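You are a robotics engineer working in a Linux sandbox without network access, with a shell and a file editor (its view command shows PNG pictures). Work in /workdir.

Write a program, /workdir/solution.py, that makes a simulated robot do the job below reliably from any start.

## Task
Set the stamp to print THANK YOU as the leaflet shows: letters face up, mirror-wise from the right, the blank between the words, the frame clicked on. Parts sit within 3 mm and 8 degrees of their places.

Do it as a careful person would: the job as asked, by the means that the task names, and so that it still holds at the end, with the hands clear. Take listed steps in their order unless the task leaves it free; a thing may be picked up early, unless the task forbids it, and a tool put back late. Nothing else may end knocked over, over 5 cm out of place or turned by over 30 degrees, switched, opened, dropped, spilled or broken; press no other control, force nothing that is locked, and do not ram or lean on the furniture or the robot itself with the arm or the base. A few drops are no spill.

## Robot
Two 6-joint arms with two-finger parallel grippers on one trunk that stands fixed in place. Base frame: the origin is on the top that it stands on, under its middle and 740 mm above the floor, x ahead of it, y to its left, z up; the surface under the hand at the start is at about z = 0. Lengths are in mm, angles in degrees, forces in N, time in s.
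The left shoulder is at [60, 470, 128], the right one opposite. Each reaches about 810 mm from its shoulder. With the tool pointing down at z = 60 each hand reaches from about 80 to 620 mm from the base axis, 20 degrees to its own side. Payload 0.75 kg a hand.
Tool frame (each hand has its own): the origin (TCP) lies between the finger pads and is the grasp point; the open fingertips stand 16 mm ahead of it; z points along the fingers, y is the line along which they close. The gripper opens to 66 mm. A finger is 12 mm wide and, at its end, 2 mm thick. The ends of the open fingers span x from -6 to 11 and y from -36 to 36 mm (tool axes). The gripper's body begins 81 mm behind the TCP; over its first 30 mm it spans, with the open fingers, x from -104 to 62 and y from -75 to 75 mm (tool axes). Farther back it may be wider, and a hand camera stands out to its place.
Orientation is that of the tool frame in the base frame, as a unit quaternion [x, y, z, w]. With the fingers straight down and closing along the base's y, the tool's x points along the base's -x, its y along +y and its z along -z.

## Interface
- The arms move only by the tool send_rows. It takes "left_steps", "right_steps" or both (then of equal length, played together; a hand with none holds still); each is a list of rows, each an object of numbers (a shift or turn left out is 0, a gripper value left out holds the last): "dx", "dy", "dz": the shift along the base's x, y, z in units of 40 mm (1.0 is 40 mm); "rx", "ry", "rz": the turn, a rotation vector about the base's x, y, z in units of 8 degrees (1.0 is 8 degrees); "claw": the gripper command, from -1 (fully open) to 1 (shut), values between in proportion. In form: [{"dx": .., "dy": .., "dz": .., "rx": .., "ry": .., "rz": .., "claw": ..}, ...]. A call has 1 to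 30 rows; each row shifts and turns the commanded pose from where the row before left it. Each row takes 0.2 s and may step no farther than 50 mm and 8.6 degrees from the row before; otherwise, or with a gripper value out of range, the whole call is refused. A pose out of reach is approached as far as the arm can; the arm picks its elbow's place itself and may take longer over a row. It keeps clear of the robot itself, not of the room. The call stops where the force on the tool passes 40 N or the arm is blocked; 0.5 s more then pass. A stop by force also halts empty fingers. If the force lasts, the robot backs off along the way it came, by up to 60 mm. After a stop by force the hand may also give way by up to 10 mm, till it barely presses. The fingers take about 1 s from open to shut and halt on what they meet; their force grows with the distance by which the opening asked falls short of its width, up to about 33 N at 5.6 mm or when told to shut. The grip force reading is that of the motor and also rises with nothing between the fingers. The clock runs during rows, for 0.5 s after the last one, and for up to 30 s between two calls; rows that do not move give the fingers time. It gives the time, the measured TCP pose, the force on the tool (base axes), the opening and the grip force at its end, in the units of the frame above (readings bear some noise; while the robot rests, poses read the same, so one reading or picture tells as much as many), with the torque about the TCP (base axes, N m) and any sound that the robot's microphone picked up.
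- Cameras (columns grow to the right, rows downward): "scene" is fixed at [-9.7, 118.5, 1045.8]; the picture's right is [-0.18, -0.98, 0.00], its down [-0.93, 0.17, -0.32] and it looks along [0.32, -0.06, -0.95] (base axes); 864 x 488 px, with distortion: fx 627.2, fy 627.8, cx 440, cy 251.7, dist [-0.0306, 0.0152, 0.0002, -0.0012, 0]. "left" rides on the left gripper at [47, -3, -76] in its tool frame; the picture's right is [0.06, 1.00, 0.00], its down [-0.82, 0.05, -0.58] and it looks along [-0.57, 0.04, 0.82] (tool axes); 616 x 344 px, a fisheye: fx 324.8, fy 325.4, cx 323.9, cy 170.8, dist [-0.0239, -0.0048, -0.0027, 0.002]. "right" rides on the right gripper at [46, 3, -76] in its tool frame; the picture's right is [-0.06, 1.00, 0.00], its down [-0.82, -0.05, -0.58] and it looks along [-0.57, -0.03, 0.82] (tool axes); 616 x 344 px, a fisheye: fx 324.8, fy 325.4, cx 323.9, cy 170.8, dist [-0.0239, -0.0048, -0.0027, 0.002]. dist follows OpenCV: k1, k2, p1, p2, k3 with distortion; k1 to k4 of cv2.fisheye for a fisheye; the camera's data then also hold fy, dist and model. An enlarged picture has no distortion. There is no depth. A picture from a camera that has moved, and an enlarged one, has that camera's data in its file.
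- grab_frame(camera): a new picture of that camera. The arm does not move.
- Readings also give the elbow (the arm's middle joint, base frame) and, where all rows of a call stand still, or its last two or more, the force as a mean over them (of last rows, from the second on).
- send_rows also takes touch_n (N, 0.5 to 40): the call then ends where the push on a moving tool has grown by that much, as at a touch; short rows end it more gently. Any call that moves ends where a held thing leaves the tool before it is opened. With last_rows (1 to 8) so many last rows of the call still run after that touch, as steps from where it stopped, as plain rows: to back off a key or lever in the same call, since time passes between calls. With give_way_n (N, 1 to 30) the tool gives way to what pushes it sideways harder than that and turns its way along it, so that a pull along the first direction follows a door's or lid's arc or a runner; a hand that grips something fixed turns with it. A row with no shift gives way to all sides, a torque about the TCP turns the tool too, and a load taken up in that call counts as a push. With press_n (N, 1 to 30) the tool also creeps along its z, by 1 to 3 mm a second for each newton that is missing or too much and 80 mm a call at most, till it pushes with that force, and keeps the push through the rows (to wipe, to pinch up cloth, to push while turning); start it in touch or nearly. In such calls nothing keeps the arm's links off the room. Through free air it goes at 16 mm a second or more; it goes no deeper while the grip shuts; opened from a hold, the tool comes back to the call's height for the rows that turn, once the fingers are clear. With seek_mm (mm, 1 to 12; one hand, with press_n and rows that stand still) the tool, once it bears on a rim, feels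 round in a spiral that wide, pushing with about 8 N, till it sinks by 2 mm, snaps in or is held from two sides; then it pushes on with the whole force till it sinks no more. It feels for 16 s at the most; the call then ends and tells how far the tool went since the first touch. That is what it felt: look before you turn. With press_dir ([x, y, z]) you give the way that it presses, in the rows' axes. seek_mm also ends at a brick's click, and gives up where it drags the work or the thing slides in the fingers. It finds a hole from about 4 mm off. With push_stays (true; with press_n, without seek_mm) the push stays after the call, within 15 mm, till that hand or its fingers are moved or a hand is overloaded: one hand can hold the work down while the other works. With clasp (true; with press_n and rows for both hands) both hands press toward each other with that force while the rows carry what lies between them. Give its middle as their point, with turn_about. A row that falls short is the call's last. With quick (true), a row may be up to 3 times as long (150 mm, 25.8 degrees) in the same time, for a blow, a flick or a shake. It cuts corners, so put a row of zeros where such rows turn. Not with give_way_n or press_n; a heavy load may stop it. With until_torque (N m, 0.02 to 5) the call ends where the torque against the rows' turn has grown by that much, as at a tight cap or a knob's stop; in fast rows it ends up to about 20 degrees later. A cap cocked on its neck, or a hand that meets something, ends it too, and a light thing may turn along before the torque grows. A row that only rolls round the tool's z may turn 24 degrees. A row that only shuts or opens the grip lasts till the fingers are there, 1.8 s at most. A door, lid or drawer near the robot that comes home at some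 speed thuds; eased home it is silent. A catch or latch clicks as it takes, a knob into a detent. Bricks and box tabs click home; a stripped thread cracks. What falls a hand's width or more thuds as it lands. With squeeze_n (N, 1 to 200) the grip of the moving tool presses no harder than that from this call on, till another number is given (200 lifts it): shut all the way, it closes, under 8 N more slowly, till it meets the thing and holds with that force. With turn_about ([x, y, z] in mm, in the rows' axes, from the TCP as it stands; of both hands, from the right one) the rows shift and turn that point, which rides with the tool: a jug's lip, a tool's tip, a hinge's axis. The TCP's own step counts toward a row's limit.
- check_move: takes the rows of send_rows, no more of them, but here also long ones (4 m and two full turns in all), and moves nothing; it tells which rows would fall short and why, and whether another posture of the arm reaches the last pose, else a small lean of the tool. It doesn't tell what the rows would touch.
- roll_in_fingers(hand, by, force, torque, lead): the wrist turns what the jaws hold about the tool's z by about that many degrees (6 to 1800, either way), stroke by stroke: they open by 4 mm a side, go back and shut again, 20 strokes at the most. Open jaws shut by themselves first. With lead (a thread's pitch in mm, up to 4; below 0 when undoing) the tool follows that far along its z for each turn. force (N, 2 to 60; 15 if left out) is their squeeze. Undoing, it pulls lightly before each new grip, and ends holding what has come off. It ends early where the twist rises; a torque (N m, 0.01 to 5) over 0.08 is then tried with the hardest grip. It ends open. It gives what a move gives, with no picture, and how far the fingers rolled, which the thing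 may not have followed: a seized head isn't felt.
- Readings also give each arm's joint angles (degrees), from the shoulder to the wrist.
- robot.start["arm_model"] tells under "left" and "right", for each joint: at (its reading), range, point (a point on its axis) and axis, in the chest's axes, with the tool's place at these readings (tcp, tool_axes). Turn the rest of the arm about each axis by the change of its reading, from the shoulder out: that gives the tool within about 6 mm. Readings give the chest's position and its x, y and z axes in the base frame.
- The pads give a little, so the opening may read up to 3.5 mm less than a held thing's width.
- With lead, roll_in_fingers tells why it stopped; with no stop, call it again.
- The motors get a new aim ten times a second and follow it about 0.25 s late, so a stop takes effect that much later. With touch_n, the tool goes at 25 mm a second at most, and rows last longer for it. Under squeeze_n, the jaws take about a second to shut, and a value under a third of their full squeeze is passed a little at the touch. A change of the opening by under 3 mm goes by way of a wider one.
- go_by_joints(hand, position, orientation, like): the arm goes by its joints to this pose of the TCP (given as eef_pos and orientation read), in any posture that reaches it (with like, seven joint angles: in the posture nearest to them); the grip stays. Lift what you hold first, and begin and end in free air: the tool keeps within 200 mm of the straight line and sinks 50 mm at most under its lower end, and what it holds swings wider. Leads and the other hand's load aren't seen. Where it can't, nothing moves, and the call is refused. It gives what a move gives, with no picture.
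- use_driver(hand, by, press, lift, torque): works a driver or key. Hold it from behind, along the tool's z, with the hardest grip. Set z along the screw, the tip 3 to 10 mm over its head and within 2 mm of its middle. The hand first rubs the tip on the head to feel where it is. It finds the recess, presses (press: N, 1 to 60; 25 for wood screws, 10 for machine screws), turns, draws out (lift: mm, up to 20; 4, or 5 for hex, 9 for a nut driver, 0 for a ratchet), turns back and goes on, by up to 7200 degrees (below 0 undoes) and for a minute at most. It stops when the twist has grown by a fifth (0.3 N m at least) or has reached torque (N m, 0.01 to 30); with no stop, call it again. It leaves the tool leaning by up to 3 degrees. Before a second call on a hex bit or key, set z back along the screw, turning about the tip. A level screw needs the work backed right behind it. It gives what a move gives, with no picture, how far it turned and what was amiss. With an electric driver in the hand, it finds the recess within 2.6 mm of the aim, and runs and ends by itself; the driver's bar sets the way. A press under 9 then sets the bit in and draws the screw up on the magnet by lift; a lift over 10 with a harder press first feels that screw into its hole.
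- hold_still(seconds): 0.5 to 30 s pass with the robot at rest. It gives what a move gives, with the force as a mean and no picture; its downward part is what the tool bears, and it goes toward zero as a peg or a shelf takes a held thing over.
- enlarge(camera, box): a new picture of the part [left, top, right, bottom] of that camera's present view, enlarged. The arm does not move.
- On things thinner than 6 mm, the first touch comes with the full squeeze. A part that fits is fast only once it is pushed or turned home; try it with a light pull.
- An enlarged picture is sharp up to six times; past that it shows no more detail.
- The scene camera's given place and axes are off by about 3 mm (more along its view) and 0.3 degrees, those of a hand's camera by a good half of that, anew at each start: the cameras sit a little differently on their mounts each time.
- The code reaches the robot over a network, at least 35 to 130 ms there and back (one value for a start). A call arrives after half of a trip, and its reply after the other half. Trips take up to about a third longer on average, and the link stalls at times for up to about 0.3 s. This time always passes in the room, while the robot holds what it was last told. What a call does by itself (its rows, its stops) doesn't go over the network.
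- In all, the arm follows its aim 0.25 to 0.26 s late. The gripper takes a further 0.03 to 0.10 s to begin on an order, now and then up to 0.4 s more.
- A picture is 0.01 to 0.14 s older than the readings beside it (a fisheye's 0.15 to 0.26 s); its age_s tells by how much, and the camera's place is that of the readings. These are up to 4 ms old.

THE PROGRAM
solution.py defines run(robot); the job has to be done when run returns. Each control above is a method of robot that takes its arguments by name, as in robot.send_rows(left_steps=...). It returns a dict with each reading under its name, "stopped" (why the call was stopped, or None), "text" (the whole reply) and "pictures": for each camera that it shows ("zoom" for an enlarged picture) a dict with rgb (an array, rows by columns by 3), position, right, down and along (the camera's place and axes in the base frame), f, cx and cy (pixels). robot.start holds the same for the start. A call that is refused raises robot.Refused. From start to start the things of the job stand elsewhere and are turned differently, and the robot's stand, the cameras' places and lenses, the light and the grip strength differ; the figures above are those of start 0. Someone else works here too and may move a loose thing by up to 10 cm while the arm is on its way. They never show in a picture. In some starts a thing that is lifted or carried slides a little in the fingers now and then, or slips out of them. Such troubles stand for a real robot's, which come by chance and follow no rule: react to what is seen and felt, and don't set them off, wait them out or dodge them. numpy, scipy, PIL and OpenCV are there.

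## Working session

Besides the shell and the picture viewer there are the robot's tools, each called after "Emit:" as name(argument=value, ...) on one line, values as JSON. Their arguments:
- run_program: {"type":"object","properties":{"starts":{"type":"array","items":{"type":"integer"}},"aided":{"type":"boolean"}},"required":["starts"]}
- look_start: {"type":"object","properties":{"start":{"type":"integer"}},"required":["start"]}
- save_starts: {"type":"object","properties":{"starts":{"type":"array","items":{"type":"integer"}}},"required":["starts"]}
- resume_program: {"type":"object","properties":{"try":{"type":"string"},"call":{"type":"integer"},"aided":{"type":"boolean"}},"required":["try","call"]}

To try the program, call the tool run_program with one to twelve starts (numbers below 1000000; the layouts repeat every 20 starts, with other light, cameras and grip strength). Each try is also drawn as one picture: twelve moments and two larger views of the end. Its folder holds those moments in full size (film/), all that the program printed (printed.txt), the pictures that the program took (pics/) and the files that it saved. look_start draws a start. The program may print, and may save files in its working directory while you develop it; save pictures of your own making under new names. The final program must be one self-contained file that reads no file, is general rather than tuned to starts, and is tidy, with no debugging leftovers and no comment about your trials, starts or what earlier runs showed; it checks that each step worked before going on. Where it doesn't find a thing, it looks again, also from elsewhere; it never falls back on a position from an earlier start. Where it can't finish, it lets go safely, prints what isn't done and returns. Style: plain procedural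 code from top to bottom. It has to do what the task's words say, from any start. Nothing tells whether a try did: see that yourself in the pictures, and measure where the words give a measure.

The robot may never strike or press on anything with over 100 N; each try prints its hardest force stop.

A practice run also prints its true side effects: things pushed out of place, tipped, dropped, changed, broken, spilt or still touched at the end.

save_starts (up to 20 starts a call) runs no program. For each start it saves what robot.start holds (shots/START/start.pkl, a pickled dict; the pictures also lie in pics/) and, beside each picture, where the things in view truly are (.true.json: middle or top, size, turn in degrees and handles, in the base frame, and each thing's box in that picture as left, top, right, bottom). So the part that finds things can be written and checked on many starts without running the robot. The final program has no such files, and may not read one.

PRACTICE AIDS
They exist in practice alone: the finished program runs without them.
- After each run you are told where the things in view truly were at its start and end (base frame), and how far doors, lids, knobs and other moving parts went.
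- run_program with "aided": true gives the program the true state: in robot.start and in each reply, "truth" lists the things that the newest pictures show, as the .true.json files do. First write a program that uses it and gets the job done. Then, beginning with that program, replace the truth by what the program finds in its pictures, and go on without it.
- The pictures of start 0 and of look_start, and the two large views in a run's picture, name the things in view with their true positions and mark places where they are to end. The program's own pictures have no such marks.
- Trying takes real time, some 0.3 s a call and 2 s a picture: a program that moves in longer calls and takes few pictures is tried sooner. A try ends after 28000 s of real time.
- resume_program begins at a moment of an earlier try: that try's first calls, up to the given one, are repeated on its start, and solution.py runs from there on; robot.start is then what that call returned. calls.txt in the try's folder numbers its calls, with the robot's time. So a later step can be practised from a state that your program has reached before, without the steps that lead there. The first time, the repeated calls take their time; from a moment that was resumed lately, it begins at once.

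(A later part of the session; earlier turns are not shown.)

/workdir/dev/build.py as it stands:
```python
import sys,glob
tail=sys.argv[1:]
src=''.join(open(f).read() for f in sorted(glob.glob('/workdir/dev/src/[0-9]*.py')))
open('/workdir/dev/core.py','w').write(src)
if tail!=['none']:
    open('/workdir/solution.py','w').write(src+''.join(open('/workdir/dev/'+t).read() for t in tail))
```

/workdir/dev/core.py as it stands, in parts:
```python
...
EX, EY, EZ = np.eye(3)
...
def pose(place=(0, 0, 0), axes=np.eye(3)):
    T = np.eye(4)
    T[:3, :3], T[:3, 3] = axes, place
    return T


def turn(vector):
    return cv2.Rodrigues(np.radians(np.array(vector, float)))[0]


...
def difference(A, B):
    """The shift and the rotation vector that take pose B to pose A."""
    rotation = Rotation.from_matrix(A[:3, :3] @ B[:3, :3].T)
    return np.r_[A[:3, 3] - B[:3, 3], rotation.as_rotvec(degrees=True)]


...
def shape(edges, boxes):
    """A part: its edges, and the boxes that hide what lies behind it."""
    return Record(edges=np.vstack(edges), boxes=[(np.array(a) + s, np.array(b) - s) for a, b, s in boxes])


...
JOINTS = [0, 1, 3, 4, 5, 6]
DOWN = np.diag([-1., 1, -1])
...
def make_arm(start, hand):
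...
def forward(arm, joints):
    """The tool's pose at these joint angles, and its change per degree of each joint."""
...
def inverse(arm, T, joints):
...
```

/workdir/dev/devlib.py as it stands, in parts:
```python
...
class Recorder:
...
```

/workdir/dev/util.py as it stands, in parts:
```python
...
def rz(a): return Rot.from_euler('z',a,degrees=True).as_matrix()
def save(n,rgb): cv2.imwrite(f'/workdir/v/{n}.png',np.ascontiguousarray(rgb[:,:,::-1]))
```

Emit:
run_program(starts=[6])

```text
start 6: the program ran to its end; ended at 78 s after 72 calls; force stops 0; side effects: none; picture: runs/007_start6/film.png
truly, at the start (base frame, mm): letter holder middle [282.0, -25.0, 25.0], turned -90.0 degrees; letter t block middle [161.0, -58.0, 15.0], turned -11.0 degrees; letter h block middle [123.0, 84.0, 15.0], turned 177.0 degrees; letter a block middle [452.0, -189.0, 24.0], turned -117.0 degrees; letter n block middle [450.0, 97.0, 24.0], turned -163.0 degrees; letter k block middle [339.0, -196.0, 24.0], turned 110.0 degrees; blank spacer block middle [370.0, 306.0, 13.0], turned -90.0 degrees; letter y block middle [151.0, -5.0, 15.0], turned -156.0 degrees; letter o block middle [317.0, -305.0, 24.0], turned -29.0 degrees; letter u block middle [111.0, -9.0, 15.0], turned -147.0 degrees; retaining frame middle [385.0, -25.0, 20.0], turned -90.0 degrees; stamp project board middle [340.0, -25.0, 9.0], turned -90.0 degrees; letter l block middle [340.0, -235.0, 24.0], turned 94.0 degrees; letter s block middle [275.0, 235.0, 24.0], turned -99.0 degrees; letter e block middle [275.0, -285.0, 24.0], turned -84.0 degrees; stamp leaflet middle [590.0, 82.0, 133.0], turned -93.0 degrees
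truly, at the end (base frame, mm): letter holder middle [282.0, -25.0, 25.0], turned -90.0 degrees; letter t block middle [161.0, -58.0, 15.0], turned -11.0 degrees; letter h block middle [123.0, 84.0, 15.0], turned 177.0 degrees; letter a block middle [452.0, -189.0, 24.0], turned -117.0 degrees; letter n block middle [450.0, 97.0, 24.0], turned -163.0 degrees; letter k block middle [339.0, -196.0, 24.0], turned 110.0 degrees; blank spacer block middle [370.0, 306.0, 13.0], turned -90.0 degrees; letter y block middle [151.0, -5.0, 15.0], turned -156.0 degrees; letter o block middle [317.0, -305.0, 24.0], turned -29.0 degrees; letter u block middle [111.0, -9.0, 15.0], turned -147.0 degrees; retaining frame middle [385.0, -25.0, 20.0], turned -90.0 degrees; stamp project board middle [340.0, -25.0, 9.0], turned -90.0 degrees; letter l block middle [340.0, -235.0, 24.0], turned 94.0 degrees; letter e block middle [275.0, -285.0, 24.0], turned -84.0 degrees; stamp leaflet middle [590.0, 82.0, 133.0], turned -93.0 degrees; letter s block middle [275.0, 235.0, 24.0], turned -99.0 degrees
```

```bash
cd /workdir; cat > dev/b2.py <<'E'
import pickle,sys,numpy as np
f=lambda v:' '.join('%+.2f'%x for x in v)
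for tag,t,d in pickle.load(open(sys.argv[1],'rb')):
    print(tag.ljust(6),'%5.1f'%t,' | '.join(f((d[h][0]-d[h][1])[:5]) for h in d))
E
ls runs; python dev/b2.py runs/007_start6/out.pkl
```

```text
002_start3
003_start4
004_start4
005_start1
005_start11
005_start14
005_start18
005_start3
005_start7
006_start5
006_start6
007_start6
big      5.8 +0.30 +0.15 -0.58 -0.10 -1.06 | +0.16 +0.57 -0.11 +0.22 -1.90
hold     6.9 +0.20 -0.05 -0.18 +0.00 -1.26 | +0.16 +0.57 -0.01 +0.22 -1.90
hold     8.0 +0.20 -0.15 -0.18 +0.00 -1.26 | +0.16 +0.57 -0.01 +0.22 -2.00
hold     9.1 +0.20 -0.15 -0.08 +0.00 -1.26 | +0.16 +0.57 +0.09 +0.22 -2.00
zero     9.8 +0.20 -0.15 -0.08 +0.00 -1.36 | +0.16 +0.57 +0.09 +0.22 -2.00
zero    10.6 +0.20 -0.15 -0.08 +0.00 -1.36 | +0.16 +0.57 +0.09 +0.22 -2.00
small   11.4 +0.25 -0.25 -0.08 +0.15 -1.31 | +0.31 +0.47 +0.09 +0.27 -1.85
hold    12.5 +0.25 -0.25 +0.02 +0.15 -1.31 | +0.31 +0.47 +0.09 +0.27 -1.95
small   13.3 +0.30 -0.35 +0.12 +0.00 -1.46 | +0.16 +0.57 -0.01 +0.42 -1.90
hold    14.4 +0.30 -0.35 +0.22 +0.00 -1.46 | +0.16 +0.57 -0.01 +0.42 -1.90
small   15.2 +0.35 -0.15 -0.08 +0.15 -1.21 | +0.31 +0.67 -0.01 -0.13 -1.85
hold    16.3 +0.35 -0.15 -0.08 +0.15 -1.21 | +0.21 +0.67 -0.01 -0.13 -1.85
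big     17.1 -0.35 -2.25 +1.62 +0.05 -2.01 | -0.49 -0.63 +1.09 -0.13 -2.05
hold    18.1 -0.25 -2.15 +1.62 +0.05 -2.01 | -0.39 -0.63 +0.89 -0.13 -1.95
hold    19.2 -0.25 -2.15 +1.52 +0.05 -2.01 | -0.39 -0.53 +0.89 -0.13 -1.95
hold    20.3 -0.25 -2.15 +1.52 +0.05 -2.01 | -0.39 -0.53 +0.89 -0.13 -1.95
zero    21.1 -0.25 -2.15 +1.52 +0.05 -2.01 | -0.39 -0.53 +0.79 -0.13 -1.95
zero    21.9 -0.25 -2.05 +1.52 +0.05 -2.01 | -0.39 -0.53 +0.79 -0.13 -1.95
small   22.7 -0.40 -2.25 +1.72 -0.10 -2.16 | -0.34 -0.53 +0.99 -0.28 -2.10
hold    23.7 -0.30 -2.25 +1.72 -0.10 -2.16 | -0.34 -0.53 +0.99 -0.28 -2.10
small   24.6 -0.25 -2.05 +1.42 -0.25 -2.01 | -0.19 -0.63 +1.09 -0.43 -2.15
hold    25.7 -0.25 -2.05 +1.42 -0.25 -2.11 | -0.19 -0.63 +1.09 -0.43 -2.15
small   26.6 -0.40 -1.85 +1.02 +0.10 -1.76 | -0.34 -0.33 +0.99 -0.08 -1.90
hold    27.7 -0.40 -1.65 +0.82 +0.10 -1.56 | -0.34 -0.33 +0.89 -0.08 -1.90
ramp    29.5 +0.20 -0.19 -0.14 +0.20 -1.30 | +0.36 +0.63 -0.07 -0.18 -1.84
hold    30.6 +0.20 -0.29 -0.04 +0.20 -1.30 | +0.36 +0.53 +0.03 -0.28 -1.84
hold    31.6 +0.20 -0.29 -0.04 +0.20 -1.30 | +0.36 +0.53 +0.03 -0.28 -1.84
hold5   37.2 +0.10 -0.29 +0.16 +0.20 -1.30 | +0.36 +0.53 +0.23 -0.28 -1.84
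ramp    39.1 -0.30 -2.05 +1.52 -0.10 -1.86 | -0.44 -0.53 +1.19 -0.18 -2.30
hold    40.2 -0.20 -1.95 +1.32 -0.10 -1.66 | -0.44 -0.53 +1.09 -0.18 -2.30
hold    41.3 -0.20 -1.95 +1.32 -0.10 -1.66 | -0.44 -0.53 +1.09 -0.18 -2.30
hold5   46.9 -0.20 -1.85 +1.22 -0.10 -1.66 | -0.44 -0.43 +0.99 -0.18 -2.20
small   47.7 -0.00 -1.49 +0.73 +0.10 -1.37 | -0.14 -0.17 +0.60 +0.02 -2.01
small   48.5 +0.19 -1.23 +0.34 -0.11 -1.17 | +0.05 +0.09 +0.21 +0.11 -1.81
small   49.2 +0.29 -1.07 +0.05 +0.09 -1.18 | +0.15 +0.35 -0.08 +0.31 -1.72
small   50.0 +0.18 -0.81 -0.34 +0.28 -1.08 | +0.24 +0.61 -0.07 -0.10 -1.92
small   50.8 +0.28 -0.55 -0.33 +0.08 -1.19 | +0.34 +0.67 -0.06 +0.10 -1.93
small   51.7 +0.17 -0.29 +0.18 +0.27 -1.39 | +0.23 +0.73 -0.05 +0.29 -1.83
small   52.5 +0.37 -0.03 -0.21 +0.17 -1.20 | +0.23 +0.59 -0.14 +0.39 -1.74
small   53.3 +0.36 +0.23 -0.60 +0.06 -1.00 | +0.42 +0.65 -0.23 -0.12 -1.64
small   54.0 +0.26 +0.09 -0.79 +0.26 -0.81 | +0.52 +0.71 -0.12 +0.08 -1.75
small   54.8 +0.45 -0.05 -0.38 +0.05 -1.01 | +0.31 +0.57 -0.11 +0.17 -1.75
small   55.6 +0.25 -0.19 -0.17 +0.25 -1.02 | +0.31 +0.53 +0.00 +0.27 -1.76
small   56.4 +0.24 -0.33 +0.14 +0.14 -1.12 | +0.20 +0.69 -0.19 +0.36 -1.66
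small   57.2 +0.24 -0.07 -0.25 +0.14 -0.93 | +0.40 +0.65 -0.28 -0.04 -1.67
small   58.0 +0.23 -0.21 -0.04 +0.23 -1.03 | +0.39 +0.61 -0.17 +0.05 -1.67
small   58.8 +0.04 -0.47 +0.35 +0.04 -1.13 | +0.20 +0.25 +0.22 -0.14 -1.97
small   59.6 -0.16 -0.73 +0.44 -0.16 -1.12 | +0.00 -0.01 +0.61 +0.06 -2.06
small   60.4 -0.15 -0.99 +0.83 -0.35 -1.22 | -0.19 -0.27 +0.90 -0.13 -2.16
small   61.1 -0.35 -1.15 +0.52 -0.05 -1.21 | -0.29 -0.53 +0.99 -0.33 -2.15
small   62.0 -0.14 -1.41 +0.51 -0.24 -1.31 | -0.38 -0.39 +0.88 -0.02 -1.85
small   62.7 -0.34 -1.47 +0.20 +0.06 -0.90 | -0.28 -0.55 +0.97 -0.22 -1.84
small   63.5 -0.23 -1.63 +0.49 -0.13 -1.00 | -0.27 -0.51 +0.96 -0.41 -2.04
small   64.3 -0.13 -1.89 +0.88 -0.33 -1.19 | -0.37 -0.67 +1.15 -0.21 -2.13
small   65.1 -0.22 -1.95 +1.07 -0.02 -1.39 | -0.26 -0.63 +1.14 -0.40 -2.23
small   65.9 -0.22 -2.21 +1.46 -0.22 -1.58 | -0.46 -0.49 +0.93 -0.10 -1.82
small   66.7 -0.11 -1.97 +1.25 -0.41 -1.58 | -0.35 -0.45 +1.02 -0.29 -2.02
small   67.5 -0.31 -2.13 +1.34 -0.11 -1.57 | -0.35 -0.51 +1.01 -0.19 -2.01
small   68.3 -0.20 -1.89 +1.23 -0.30 -1.57 | -0.24 -0.57 +1.20 -0.28 -2.21
small   69.1 -0.30 -1.65 +0.62 -0.10 -1.26 | -0.24 -0.53 +1.09 -0.48 -2.20
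joints  69.9 +0.30 -0.25 -1.48 +0.10 +0.24 | -0.24 -0.43 +0.99 -0.18 -2.20
joints  70.8 +0.30 -0.45 -1.38 +0.00 +0.14 | +0.36 -0.23 -1.11 +0.12 -0.00
hold    71.8 +0.30 -0.45 -1.38 +0.00 +0.14 | +0.36 -0.33 -1.01 +0.12 -0.10
hold    72.9 +0.30 -0.45 -1.38 +0.00 +0.14 | +0.36 -0.33 -0.91 +0.12 -0.10
zero    73.7 +0.30 -0.45 -1.28 +0.00 +0.14 | +0.36 -0.33 -0.91 +0.12 -0.10
joints  74.5 -0.30 -2.45 +0.32 +0.00 -0.46 | +0.36 -0.43 -0.91 +0.12 -0.10
joints  75.4 -0.20 -2.15 -0.08 +0.00 -0.16 | -0.24 -1.53 +0.29 -0.28 -0.40
hold    76.5 -0.20 -2.15 -0.18 +0.00 -0.16 | -0.24 -1.43 +0.19 -0.28 -0.30
hold    77.5 -0.20 -2.05 -0.18 +0.00 -0.16 | -0.24 -1.43 +0.19 -0.28 -0.30
zero    78.3 -0.20 -2.05 -0.18 +0.00 -0.16 | -0.24 -1.43 +0.09 -0.28 -0.30
```

```bash
cd /workdir; cat > dev/b3.py <<'E'
import sys; sys.path.insert(0,'dev')
from core import *
import pickle
f=lambda v:' '.join('%+.2f'%x for x in v)
out=pickle.load(open('runs/007_start6/out.pkl','rb')); st=pickle.load(open('shots/6/start.pkl','rb'))
A={h:make_arm(st,h) for h in('left','right')}
for lo,hi in((52,58.1),(63,69.2)):
    S=[o for o in out if lo<o[1]<hi]
    rows=[[] for _ in S]
    for h,a in A.items():
        e=np.mean([o[2][h][0]-o[2][h][1] for o in S],0)
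        for r,o in zip(rows,S):
            c,q,p,quat=o[2][h]; T=forward(a,c-e)[0]; M=pose(p,forward(a,q)[0][:3,:3])
            az=T[:2,3]-a.points[1][:2]; Rz=turn(EZ*np.degrees(np.arctan2(az[1],az[0])))
            d=difference(M,T); r.append(f(d[:3]@Rz)+' r '+f(d[3:]@Rz))
    for r,o in zip(rows,S): print(o[1],' | '.join(r))
    print()
E
python dev/b3.py
```

```text
52.5 -0.16 +0.23 +0.42 r +0.00 +0.07 +0.07 | -0.36 +0.01 -0.37 r -0.22 +0.06 +0.02
53.3 -0.84 -0.16 +0.90 r -0.10 -0.00 +0.08 | -0.66 +0.39 -0.11 r +0.24 -0.01 -0.20
54.0 -0.50 -0.03 -0.72 r +0.09 +0.14 -0.02 | -0.30 -0.62 +0.44 r +0.06 -0.08 -0.01
54.8 -0.02 +1.00 -0.43 r -0.11 +0.07 +0.08 | +0.18 +0.05 -0.50 r -0.02 +0.06 +0.03
55.6 +0.40 +0.00 -0.54 r +0.09 +0.01 -0.03 | +0.49 -0.05 -0.14 r -0.11 -0.01 +0.06
56.4 +0.78 -0.20 -0.76 r -0.02 -0.06 -0.13 | -0.25 -0.07 -0.08 r -0.20 -0.07 +0.10
57.2 +0.56 -1.31 -0.37 r -0.02 -0.12 -0.02 | -0.29 -0.20 -0.21 r +0.17 +0.06 -0.07
58.0 +0.93 -0.87 -0.28 r +0.07 -0.09 -0.03 | -0.14 -0.59 -0.74 r +0.08 -0.01 +0.07

63.5 -0.27 -0.38 -0.30 r +0.07 -0.13 -0.07 | -0.05 -0.21 +0.03 r +0.11 +0.02 -0.16
64.3 +0.30 +0.79 -0.70 r -0.13 -0.07 -0.06 | +0.14 -0.26 -0.24 r -0.08 +0.09 -0.17
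65.1 +0.70 +0.12 -0.30 r +0.18 +0.00 +0.02 | -0.09 -0.26 -0.30 r +0.10 +0.15 -0.26
65.9 +0.84 -0.22 -0.30 r -0.01 +0.07 +0.02 | +0.25 -0.36 -0.47 r -0.18 -0.18 +0.27
66.7 +0.11 +0.58 +0.21 r -0.21 +0.03 +0.03 | -0.03 +0.05 +0.17 r -0.00 -0.12 +0.19
67.5 +0.73 -0.34 -0.19 r +0.09 +0.10 -0.08 | -0.47 -0.17 -0.18 r -0.10 -0.05 +0.13
68.3 +0.16 -0.86 +0.71 r -0.10 -0.04 +0.13 | +0.17 -0.47 +0.46 r -0.01 +0.01 -0.01
69.1 -0.17 -0.41 +0.52 r +0.11 +0.03 +0.02 | -0.48 -0.41 +0.11 r +0.16 +0.08 +0.01
```

```bash
cd /workdir; cat > dev/x3.py <<'E'
def run(robot):
    robot=Recorder(robot)
    job=Record(robot=robot,trace=[],arms={h:make_arm(robot.start,h) for h in('left','right')})
    goals={'left':pose((380,40,150),DOWN),'right':pose((280,-190,150),turn(EZ*60)@DOWN)}
    A=job.arms; out=[]
    def note(tag,r): out.append((tag,r['time_s'],{h:(inverse(a,a.command,np.array(r[h+'_joint angles'])[JOINTS]),np.array(r[h+'_joint angles'])[JOINTS],np.array(r[h+'_eef_pos']),r[h+'_orientation']) for h,a in A.items()}))
    def joints(tag,G):
        for h,a in A.items():
            a.command=T=G[h]
            r=robot.go_by_joints(hand=h,position=T[:3,3].tolist(),orientation=Rotation.from_matrix(T[:3,:3]).as_quat().tolist())
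        note(tag,r)
    def frame(a):
        az=a.command[:2,3]-a.points[1][:2]; return turn(EZ*np.degrees(np.arctan2(az[1],az[0])))
    def step(tag,d,n=1,rest=0):
        rows={}
        for h,a in A.items():
            s=frame(a)@np.array(d,float); a.command=pose(s)@a.command
            rows[h]=[dict(zip(("dx","dy","dz"),map(float,s/40/n)))]*n+[{'dx':0.}]*rest
        note(tag,robot.send_rows(left_steps=rows['left'],right_steps=rows['right']))
    joints('sync',goals)
    step('down',(0,0,-30),4)
    for k in range(12): step('z',(0,0,-.4))
    for k in range(6): step('Z',(0,0,-2))
    for k in range(6): joints('jz',{h:pose((0,0,-.4))@a.command for h,a in A.items()})
    step('back',(-25,0,0),4); step('out',(15,0,0),4)
    for k in range(12): step('r',(.4,0,0))
    for k in range(6): joints('jr',{h:pose(frame(a)@[.4,0,0])@a.command for h,a in A.items()})
    step('side',(0,10,0),4)
    for k in range(12): step('t',(0,.4,0))
    for k in range(6): joints('jt',{h:pose(frame(a)@[0,.4,0])@a.command for h,a in A.items()})
    pickle.dump(out,open('out.pkl','wb'))
E
python dev/build.py devlib.py x3.py
cat > dev/b4.py <<'E'
import sys; sys.path.insert(0,'dev')
from core import *
import pickle
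f=lambda v:' '.join('%+.1f'%x for x in v)
g=lambda v:' '.join('%+.2f'%x for x in v)
out=pickle.load(open(sys.argv[1],'rb')); st=pickle.load(open('shots/6/start.pkl','rb'))
A={h:make_arm(st,h) for h in('left','right')}
for tag,t,d in out:
    r=[]
    for h,a in A.items():
        c,q,p,_=d[h]; T=forward(a,c)[0]; az=T[:2,3]-a.points[1][:2]; Rz=turn(EZ*np.degrees(np.arctan2(az[1],az[0])))
        r.append(f((p-T[:3,3])@Rz)+' e '+g((c-q)[:5]))
    print(tag.ljust(4),' | '.join(r))
E
```

```text
(no output)
```

Emit:
run_program(starts=[6], aided=true)

```text
start 6: the program ran to its end; ended at 71 s after 84 calls; force stops 0; side effects: none; picture: runs/008_start6/film.png
truly, at the start (base frame, mm): letter holder middle [282.0, -25.0, 25.0], turned -90.0 degrees; letter t block middle [161.0, -58.0, 15.0], turned -11.0 degrees; letter h block middle [123.0, 84.0, 15.0], turned 177.0 degrees; letter a block middle [452.0, -189.0, 24.0], turned -117.0 degrees; letter n block middle [450.0, 97.0, 24.0], turned -163.0 degrees; letter k block middle [339.0, -196.0, 24.0], turned 110.0 degrees; blank spacer block middle [370.0, 306.0, 13.0], turned -90.0 degrees; letter y block middle [151.0, -5.0, 15.0], turned -156.0 degrees; letter o block middle [317.0, -305.0, 24.0], turned -29.0 degrees; letter u block middle [111.0, -9.0, 15.0], turned -147.0 degrees; retaining frame middle [385.0, -25.0, 20.0], turned -90.0 degrees; stamp project board middle [340.0, -25.0, 9.0], turned -90.0 degrees; letter l block middle [340.0, -235.0, 24.0], turned 94.0 degrees; letter s block middle [275.0, 235.0, 24.0], turned -99.0 degrees; letter e block middle [275.0, -285.0, 24.0], turned -84.0 degrees; stamp leaflet middle [590.0, 82.0, 133.0], turned -93.0 degrees
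truly, at the end (base frame, mm): letter holder middle [282.0, -25.0, 25.0], turned -90.0 degrees; letter t block middle [161.0, -58.0, 15.0], turned -11.0 degrees; letter h block middle [123.0, 84.0, 15.0], turned 177.0 degrees; letter a block middle [452.0, -189.0, 24.0], turned -117.0 degrees; letter n block middle [450.0, 97.0, 24.0], turned -163.0 degrees; letter k block middle [339.0, -196.0, 24.0], turned 110.0 degrees; blank spacer block middle [370.0, 306.0, 13.0], turned -90.0 degrees; letter y block middle [151.0, -5.0, 15.0], turned -156.0 degrees; letter o block middle [317.0, -305.0, 24.0], turned -29.0 degrees; letter u block middle [111.0, -9.0, 15.0], turned -147.0 degrees; retaining frame middle [385.0, -25.0, 20.0], turned -90.0 degrees; letter l block middle [340.0, -235.0, 24.0], turned 94.0 degrees; stamp project board middle [340.0, -25.0, 9.0], turned -90.0 degrees; letter e block middle [275.0, -285.0, 24.0], turned -84.0 degrees; stamp leaflet middle [590.0, 82.0, 133.0], turned -93.0 degrees; letter s block middle [275.0, 235.0, 24.0], turned -99.0 degrees
```

```bash
cd /workdir; python dev/b4.py runs/008_start6/out.pkl
```

```text
sync -3.8 +1.8 -10.3 e +0.25 -0.29 -1.53 -0.06 +0.14 | +0.1 +2.8 -8.3 e -0.48 -1.55 +0.22 -0.01 -0.33
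down -0.6 +2.0 -6.0 e +0.25 -0.52 -0.23 -0.06 -0.03 | -0.7 +2.5 -1.5 e -0.38 -0.34 +0.20 -0.11 -0.33
z    -0.7 +1.9 -5.9 e +0.25 -0.51 -0.26 -0.06 -0.11 | -0.9 +2.3 -2.2 e -0.38 -0.31 +0.05 -0.11 -0.30
z    -0.9 +1.8 -6.1 e +0.15 -0.51 -0.28 -0.06 -0.09 | -1.1 +2.3 -2.0 e -0.38 -0.38 +0.10 -0.11 -0.38
z    -1.0 +1.7 -6.6 e +0.15 -0.51 -0.31 -0.06 -0.06 | -1.0 +2.0 -2.0 e -0.28 -0.36 +0.05 -0.11 -0.45
z    -0.9 +1.5 -7.1 e +0.15 -0.51 -0.44 -0.06 +0.06 | -1.0 +2.0 -1.8 e -0.28 -0.33 +0.10 -0.11 -0.42
z    -0.9 +1.4 -6.9 e +0.15 -0.51 -0.36 -0.06 -0.01 | -1.0 +1.9 -1.7 e -0.28 -0.40 +0.14 -0.11 -0.50
z    -1.0 +1.4 -6.7 e +0.15 -0.51 -0.29 -0.06 -0.09 | -1.2 +2.0 -1.5 e -0.28 -0.38 +0.19 -0.11 -0.47
z    -0.9 +1.5 -7.5 e +0.15 -0.51 -0.52 -0.06 +0.14 | -0.3 +1.7 -1.9 e -0.28 -0.45 +0.14 -0.11 -0.25
z    -0.9 +1.6 -7.3 e +0.15 -0.50 -0.44 +0.04 +0.06 | -0.5 +1.6 -1.7 e -0.28 -0.42 +0.19 -0.11 -0.32
z    -1.0 +1.5 -7.1 e +0.15 -0.50 -0.37 +0.04 -0.01 | -0.7 +1.6 -2.4 e -0.28 -0.40 +0.03 -0.11 -0.20
z    -1.1 +1.6 -6.8 e +0.15 -0.60 -0.30 +0.04 -0.08 | -0.9 +1.6 -2.2 e -0.28 -0.37 +0.08 -0.11 -0.27
z    -1.2 +1.4 -7.3 e +0.15 -0.60 -0.43 +0.04 +0.04 | -1.0 +1.5 -2.0 e -0.28 -0.34 +0.13 -0.11 -0.35
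z    -1.3 +1.5 -7.1 e +0.15 -0.59 -0.35 +0.04 -0.03 | -1.0 +1.5 -2.4 e -0.18 -0.41 +0.07 -0.11 -0.32
Z    -1.2 +1.3 -6.9 e +0.15 -0.58 -0.30 +0.04 -0.00 | -0.3 +1.4 -1.6 e -0.18 -0.38 +0.21 -0.11 -0.39
Z    -1.2 +1.2 -6.1 e +0.15 -0.56 -0.25 +0.04 -0.07 | -0.8 +1.7 -1.6 e -0.18 -0.33 +0.14 -0.11 -0.37
Z    -1.3 +1.2 -6.7 e +0.15 -0.54 -0.41 +0.04 -0.04 | -1.0 +1.5 -1.6 e -0.18 -0.29 +0.17 -0.11 -0.34
Z    -1.7 +1.1 -7.5 e +0.15 -0.51 -0.57 +0.04 +0.20 | +0.2 +1.3 -1.6 e -0.18 -0.45 +0.30 -0.11 -0.41
Z    -1.4 +1.2 -5.7 e +0.15 -0.48 -0.24 +0.04 -0.06 | +0.2 +1.5 -1.0 e -0.18 -0.40 +0.32 -0.11 -0.48
Z    -1.4 +1.2 -6.2 e +0.15 -0.45 -0.42 +0.04 +0.09 | -1.0 +1.4 -1.2 e -0.18 -0.35 +0.14 -0.11 -0.46
jz   -1.5 +1.1 -6.3 e +0.15 -0.44 -0.45 +0.04 +0.12 | -1.1 +1.2 -2.0 e -0.18 -0.32 +0.09 -0.11 -0.33
jz   -1.5 +1.0 -6.8 e +0.15 -0.54 -0.39 +0.04 +0.04 | -1.3 +1.2 -1.9 e -0.18 -0.29 +0.03 -0.11 -0.40
jz   -1.6 +0.9 -6.7 e +0.15 -0.53 -0.43 +0.04 -0.03 | -1.0 +1.3 -2.3 e -0.18 -0.36 +0.07 -0.11 -0.38
jz   -1.3 +1.0 -6.9 e +0.15 -0.52 -0.36 +0.04 +0.00 | -1.1 +1.1 -2.2 e -0.18 -0.33 +0.02 -0.11 -0.45
jz   -1.3 +0.9 -6.8 e +0.15 -0.51 -0.30 +0.04 -0.07 | -1.5 +1.0 -2.0 e -0.18 -0.39 +0.06 -0.11 -0.43
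jz   -1.4 +0.8 -6.7 e +0.15 -0.51 -0.34 +0.04 -0.04 | -1.7 +0.9 -1.9 e -0.18 -0.36 +0.10 -0.11 -0.40
back -1.1 +0.9 -18.0 e +0.15 -2.01 -0.02 +0.04 -0.05 | -1.6 +0.3 -7.4 e -0.08 -1.30 -0.03 -0.11 -0.23
out  -5.3 +0.8 -11.3 e +0.05 -0.32 -1.68 +0.04 +0.42 | -6.7 +0.9 -6.2 e -0.08 -0.19 -1.07 -0.11 -0.09
r    -4.7 +0.9 -10.6 e +0.05 -0.42 -1.36 +0.04 +0.20 | -6.1 +0.5 -6.6 e -0.08 -0.33 -0.96 -0.11 -0.07
r    -5.0 +0.8 -10.5 e +0.05 -0.32 -1.54 +0.04 +0.28 | -6.4 +0.4 -6.4 e -0.08 -0.26 -1.05 -0.11 -0.06
r    -5.3 +0.9 -10.4 e +0.05 -0.22 -1.62 +0.04 +0.36 | -5.8 +0.6 -5.6 e -0.08 -0.29 -0.84 -0.11 -0.24
r    -4.5 +0.6 -11.0 e +0.05 -0.42 -1.40 +0.04 +0.34 | -6.1 +0.6 -5.7 e -0.08 -0.22 -0.93 -0.11 -0.22
r    -4.9 +0.6 -10.5 e +0.05 -0.32 -1.48 +0.04 +0.21 | -6.3 +0.6 -5.6 e -0.08 -0.15 -0.91 -0.11 -0.20
r    -4.2 +0.7 -10.9 e +0.05 -0.42 -1.26 +0.04 +0.19 | -6.6 +0.6 -5.7 e -0.08 -0.18 -1.00 -0.11 -0.18
r    -4.5 +0.6 -10.6 e +0.05 -0.41 -1.34 +0.04 +0.17 | -6.8 +0.6 -5.6 e -0.08 -0.11 -1.09 -0.11 -0.16
r    -4.8 +0.7 -10.5 e +0.05 -0.31 -1.52 +0.04 +0.25 | -7.0 +0.6 -6.2 e -0.08 -0.14 -1.18 -0.11 -0.14
r    -5.1 +0.6 -10.4 e +0.05 -0.21 -1.71 +0.04 +0.33 | -6.7 +0.5 -6.5 e -0.08 -0.17 -1.07 -0.11 -0.12
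r    -5.4 +0.6 -10.4 e +0.05 -0.10 -1.79 +0.04 +0.41 | -6.9 +0.7 -6.2 e -0.08 -0.10 -1.16 -0.11 -0.10
r    -5.7 +0.6 -10.7 e +0.05 +0.00 -1.97 +0.04 +0.49 | -7.1 +0.7 -6.1 e -0.08 -0.13 -1.14 -0.11 -0.08
r    -6.2 +0.3 -10.6 e +0.05 +0.00 -2.16 +0.04 +0.57 | -6.7 +0.6 -6.8 e -0.08 -0.16 -1.13 -0.11 -0.06
jr   -4.3 +0.4 -10.0 e +0.05 -0.39 -1.25 +0.04 +0.15 | -6.6 +0.4 -6.4 e -0.08 -0.29 -0.92 -0.11 -0.24
jr   -4.4 +0.3 -9.9 e +0.05 -0.29 -1.33 +0.04 +0.24 | -6.5 +0.3 -6.4 e -0.08 -0.32 -1.01 -0.11 -0.22
jr   -4.3 +0.4 -10.3 e +0.05 -0.38 -1.32 +0.04 +0.22 | -6.1 +0.4 -6.9 e -0.08 -0.36 -0.90 -0.11 -0.20
jr   -4.5 +0.4 -10.2 e +0.05 -0.27 -1.41 +0.04 +0.30 | -6.3 +0.4 -6.7 e -0.08 -0.39 -0.99 -0.11 -0.18
jr   -4.6 +0.4 -10.8 e +0.05 -0.37 -1.50 +0.04 +0.28 | -5.7 +0.4 -6.2 e -0.08 -0.42 -0.78 -0.11 -0.16
jr   -4.6 +0.5 -10.5 e +0.05 -0.36 -1.49 +0.04 +0.27 | -5.8 +0.3 -6.3 e -0.08 -0.35 -0.87 -0.11 -0.24
side -4.7 -2.5 -10.4 e -0.23 -0.44 -1.33 +0.04 +0.09 | -5.8 -2.5 -6.6 e +0.44 -0.42 -0.80 -0.11 -0.24
t    -4.6 -2.6 -10.5 e -0.27 -0.44 -1.23 +0.04 +0.09 | -5.6 -2.7 -6.5 e +0.50 -0.42 -0.80 -0.11 -0.24
t    -4.5 -2.8 -10.5 e -0.31 -0.44 -1.23 +0.04 +0.09 | -5.3 -2.0 -6.6 e +0.37 -0.42 -0.80 -0.11 -0.24
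t    -4.2 -2.8 -10.2 e -0.26 -0.44 -1.13 +0.04 +0.09 | -5.2 -2.3 -6.5 e +0.43 -0.42 -0.70 -0.11 -0.24
t    -4.2 -2.5 -10.5 e -0.30 -0.54 -1.13 +0.04 +0.09 | -4.9 -2.6 -6.4 e +0.50 -0.42 -0.70 -0.11 -0.24
t    -4.1 -2.6 -10.3 e -0.24 -0.54 -1.03 +0.04 +0.09 | -4.9 -2.9 -6.3 e +0.56 -0.42 -0.70 -0.11 -0.24
t    -4.2 -2.6 -10.1 e -0.28 -0.54 -0.93 +0.04 -0.01 | -5.0 -3.3 -6.2 e +0.53 -0.52 -0.70 -0.11 -0.24
t    -4.1 -2.6 -10.2 e -0.23 -0.64 -0.93 +0.04 -0.01 | -4.9 -2.2 -6.1 e +0.39 -0.52 -0.70 -0.11 -0.24
t    -3.7 -2.9 -10.0 e -0.27 -0.64 -0.93 +0.04 -0.01 | -4.7 -2.5 -6.1 e +0.46 -0.52 -0.60 -0.11 -0.24
t    -3.4 -2.6 -10.2 e -0.31 -0.64 -0.93 +0.04 +0.09 | -4.6 -2.8 -6.0 e +0.52 -0.52 -0.60 -0.11 -0.24
t    -3.4 -3.0 -10.3 e -0.36 -0.64 -0.83 +0.04 +0.09 | -4.5 -3.0 -6.0 e +0.49 -0.52 -0.60 -0.11 -0.24
t    -3.5 -2.9 -10.3 e -0.30 -0.64 -0.83 +0.04 -0.01 | -4.5 -3.3 -6.0 e +0.55 -0.52 -0.60 -0.11 -0.24
t    -3.4 -3.2 -10.2 e -0.34 -0.64 -0.83 +0.04 -0.01 | -4.4 -3.1 -6.0 e +0.52 -0.52 -0.60 -0.11 -0.24
jt   -3.2 -2.1 -10.1 e -0.19 -0.64 -0.83 +0.04 -0.01 | -4.4 -2.3 -5.9 e +0.38 -0.52 -0.60 -0.11 -0.24
jt   -3.1 -2.4 -10.2 e -0.23 -0.64 -0.73 +0.04 -0.01 | -4.3 -2.6 -5.8 e +0.45 -0.52 -0.50 -0.11 -0.24
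jt   -2.9 -2.6 -10.2 e -0.27 -0.64 -0.73 +0.04 -0.01 | -4.2 -2.3 -5.7 e +0.41 -0.52 -0.50 -0.11 -0.24
jt   -2.5 -2.6 -10.4 e -0.31 -0.64 -0.73 +0.04 +0.19 | -4.1 -2.6 -5.7 e +0.48 -0.52 -0.50 -0.11 -0.24
jt   -2.6 -2.9 -10.5 e -0.26 -0.74 -0.83 +0.04 +0.19 | -4.0 -2.4 -5.6 e +0.44 -0.52 -0.50 -0.11 -0.24
jt   -2.6 -2.8 -10.6 e -0.30 -0.74 -0.73 +0.04 +0.19 | -3.5 -2.7 -5.5 e +0.51 -0.52 -0.40 -0.11 -0.24
```

```bash
cd /workdir
cat > dev/sheet.py <<'E'
import sys,cv2,numpy as np
out,cols,size=sys.argv[1],int(sys.argv[2]),int(sys.argv[3])
ims=[]
for f in sys.argv[4:]:
    im=cv2.imread(f); im=cv2.resize(im,(size,int(size*im.shape[0]/im.shape[1])),interpolation=cv2.INTER_AREA)
    cv2.putText(im,f.split('/')[-1][:-4],(4,14),0,.5,(255,255,0),1); ims.append(im)
h=max(i.shape[0] for i in ims); ims=[np.pad(i,((0,h-i.shape[0]),(0,0),(0,0))) for i in ims]
while len(ims)%cols: ims.append(ims[0]*0)
cv2.imwrite('/workdir/v/'+out+'.png',np.vstack([np.hstack(ims[i:i+cols]) for i in range(0,len(ims),cols)]))
E
cd runs/006_start6; python ../../dev/sheet.py a 3 420 T_h0.jpg T_h2.jpg T_h4.jpg N_h0.jpg N_h2.jpg N_h4.jpg
```

```text
(no output)
```

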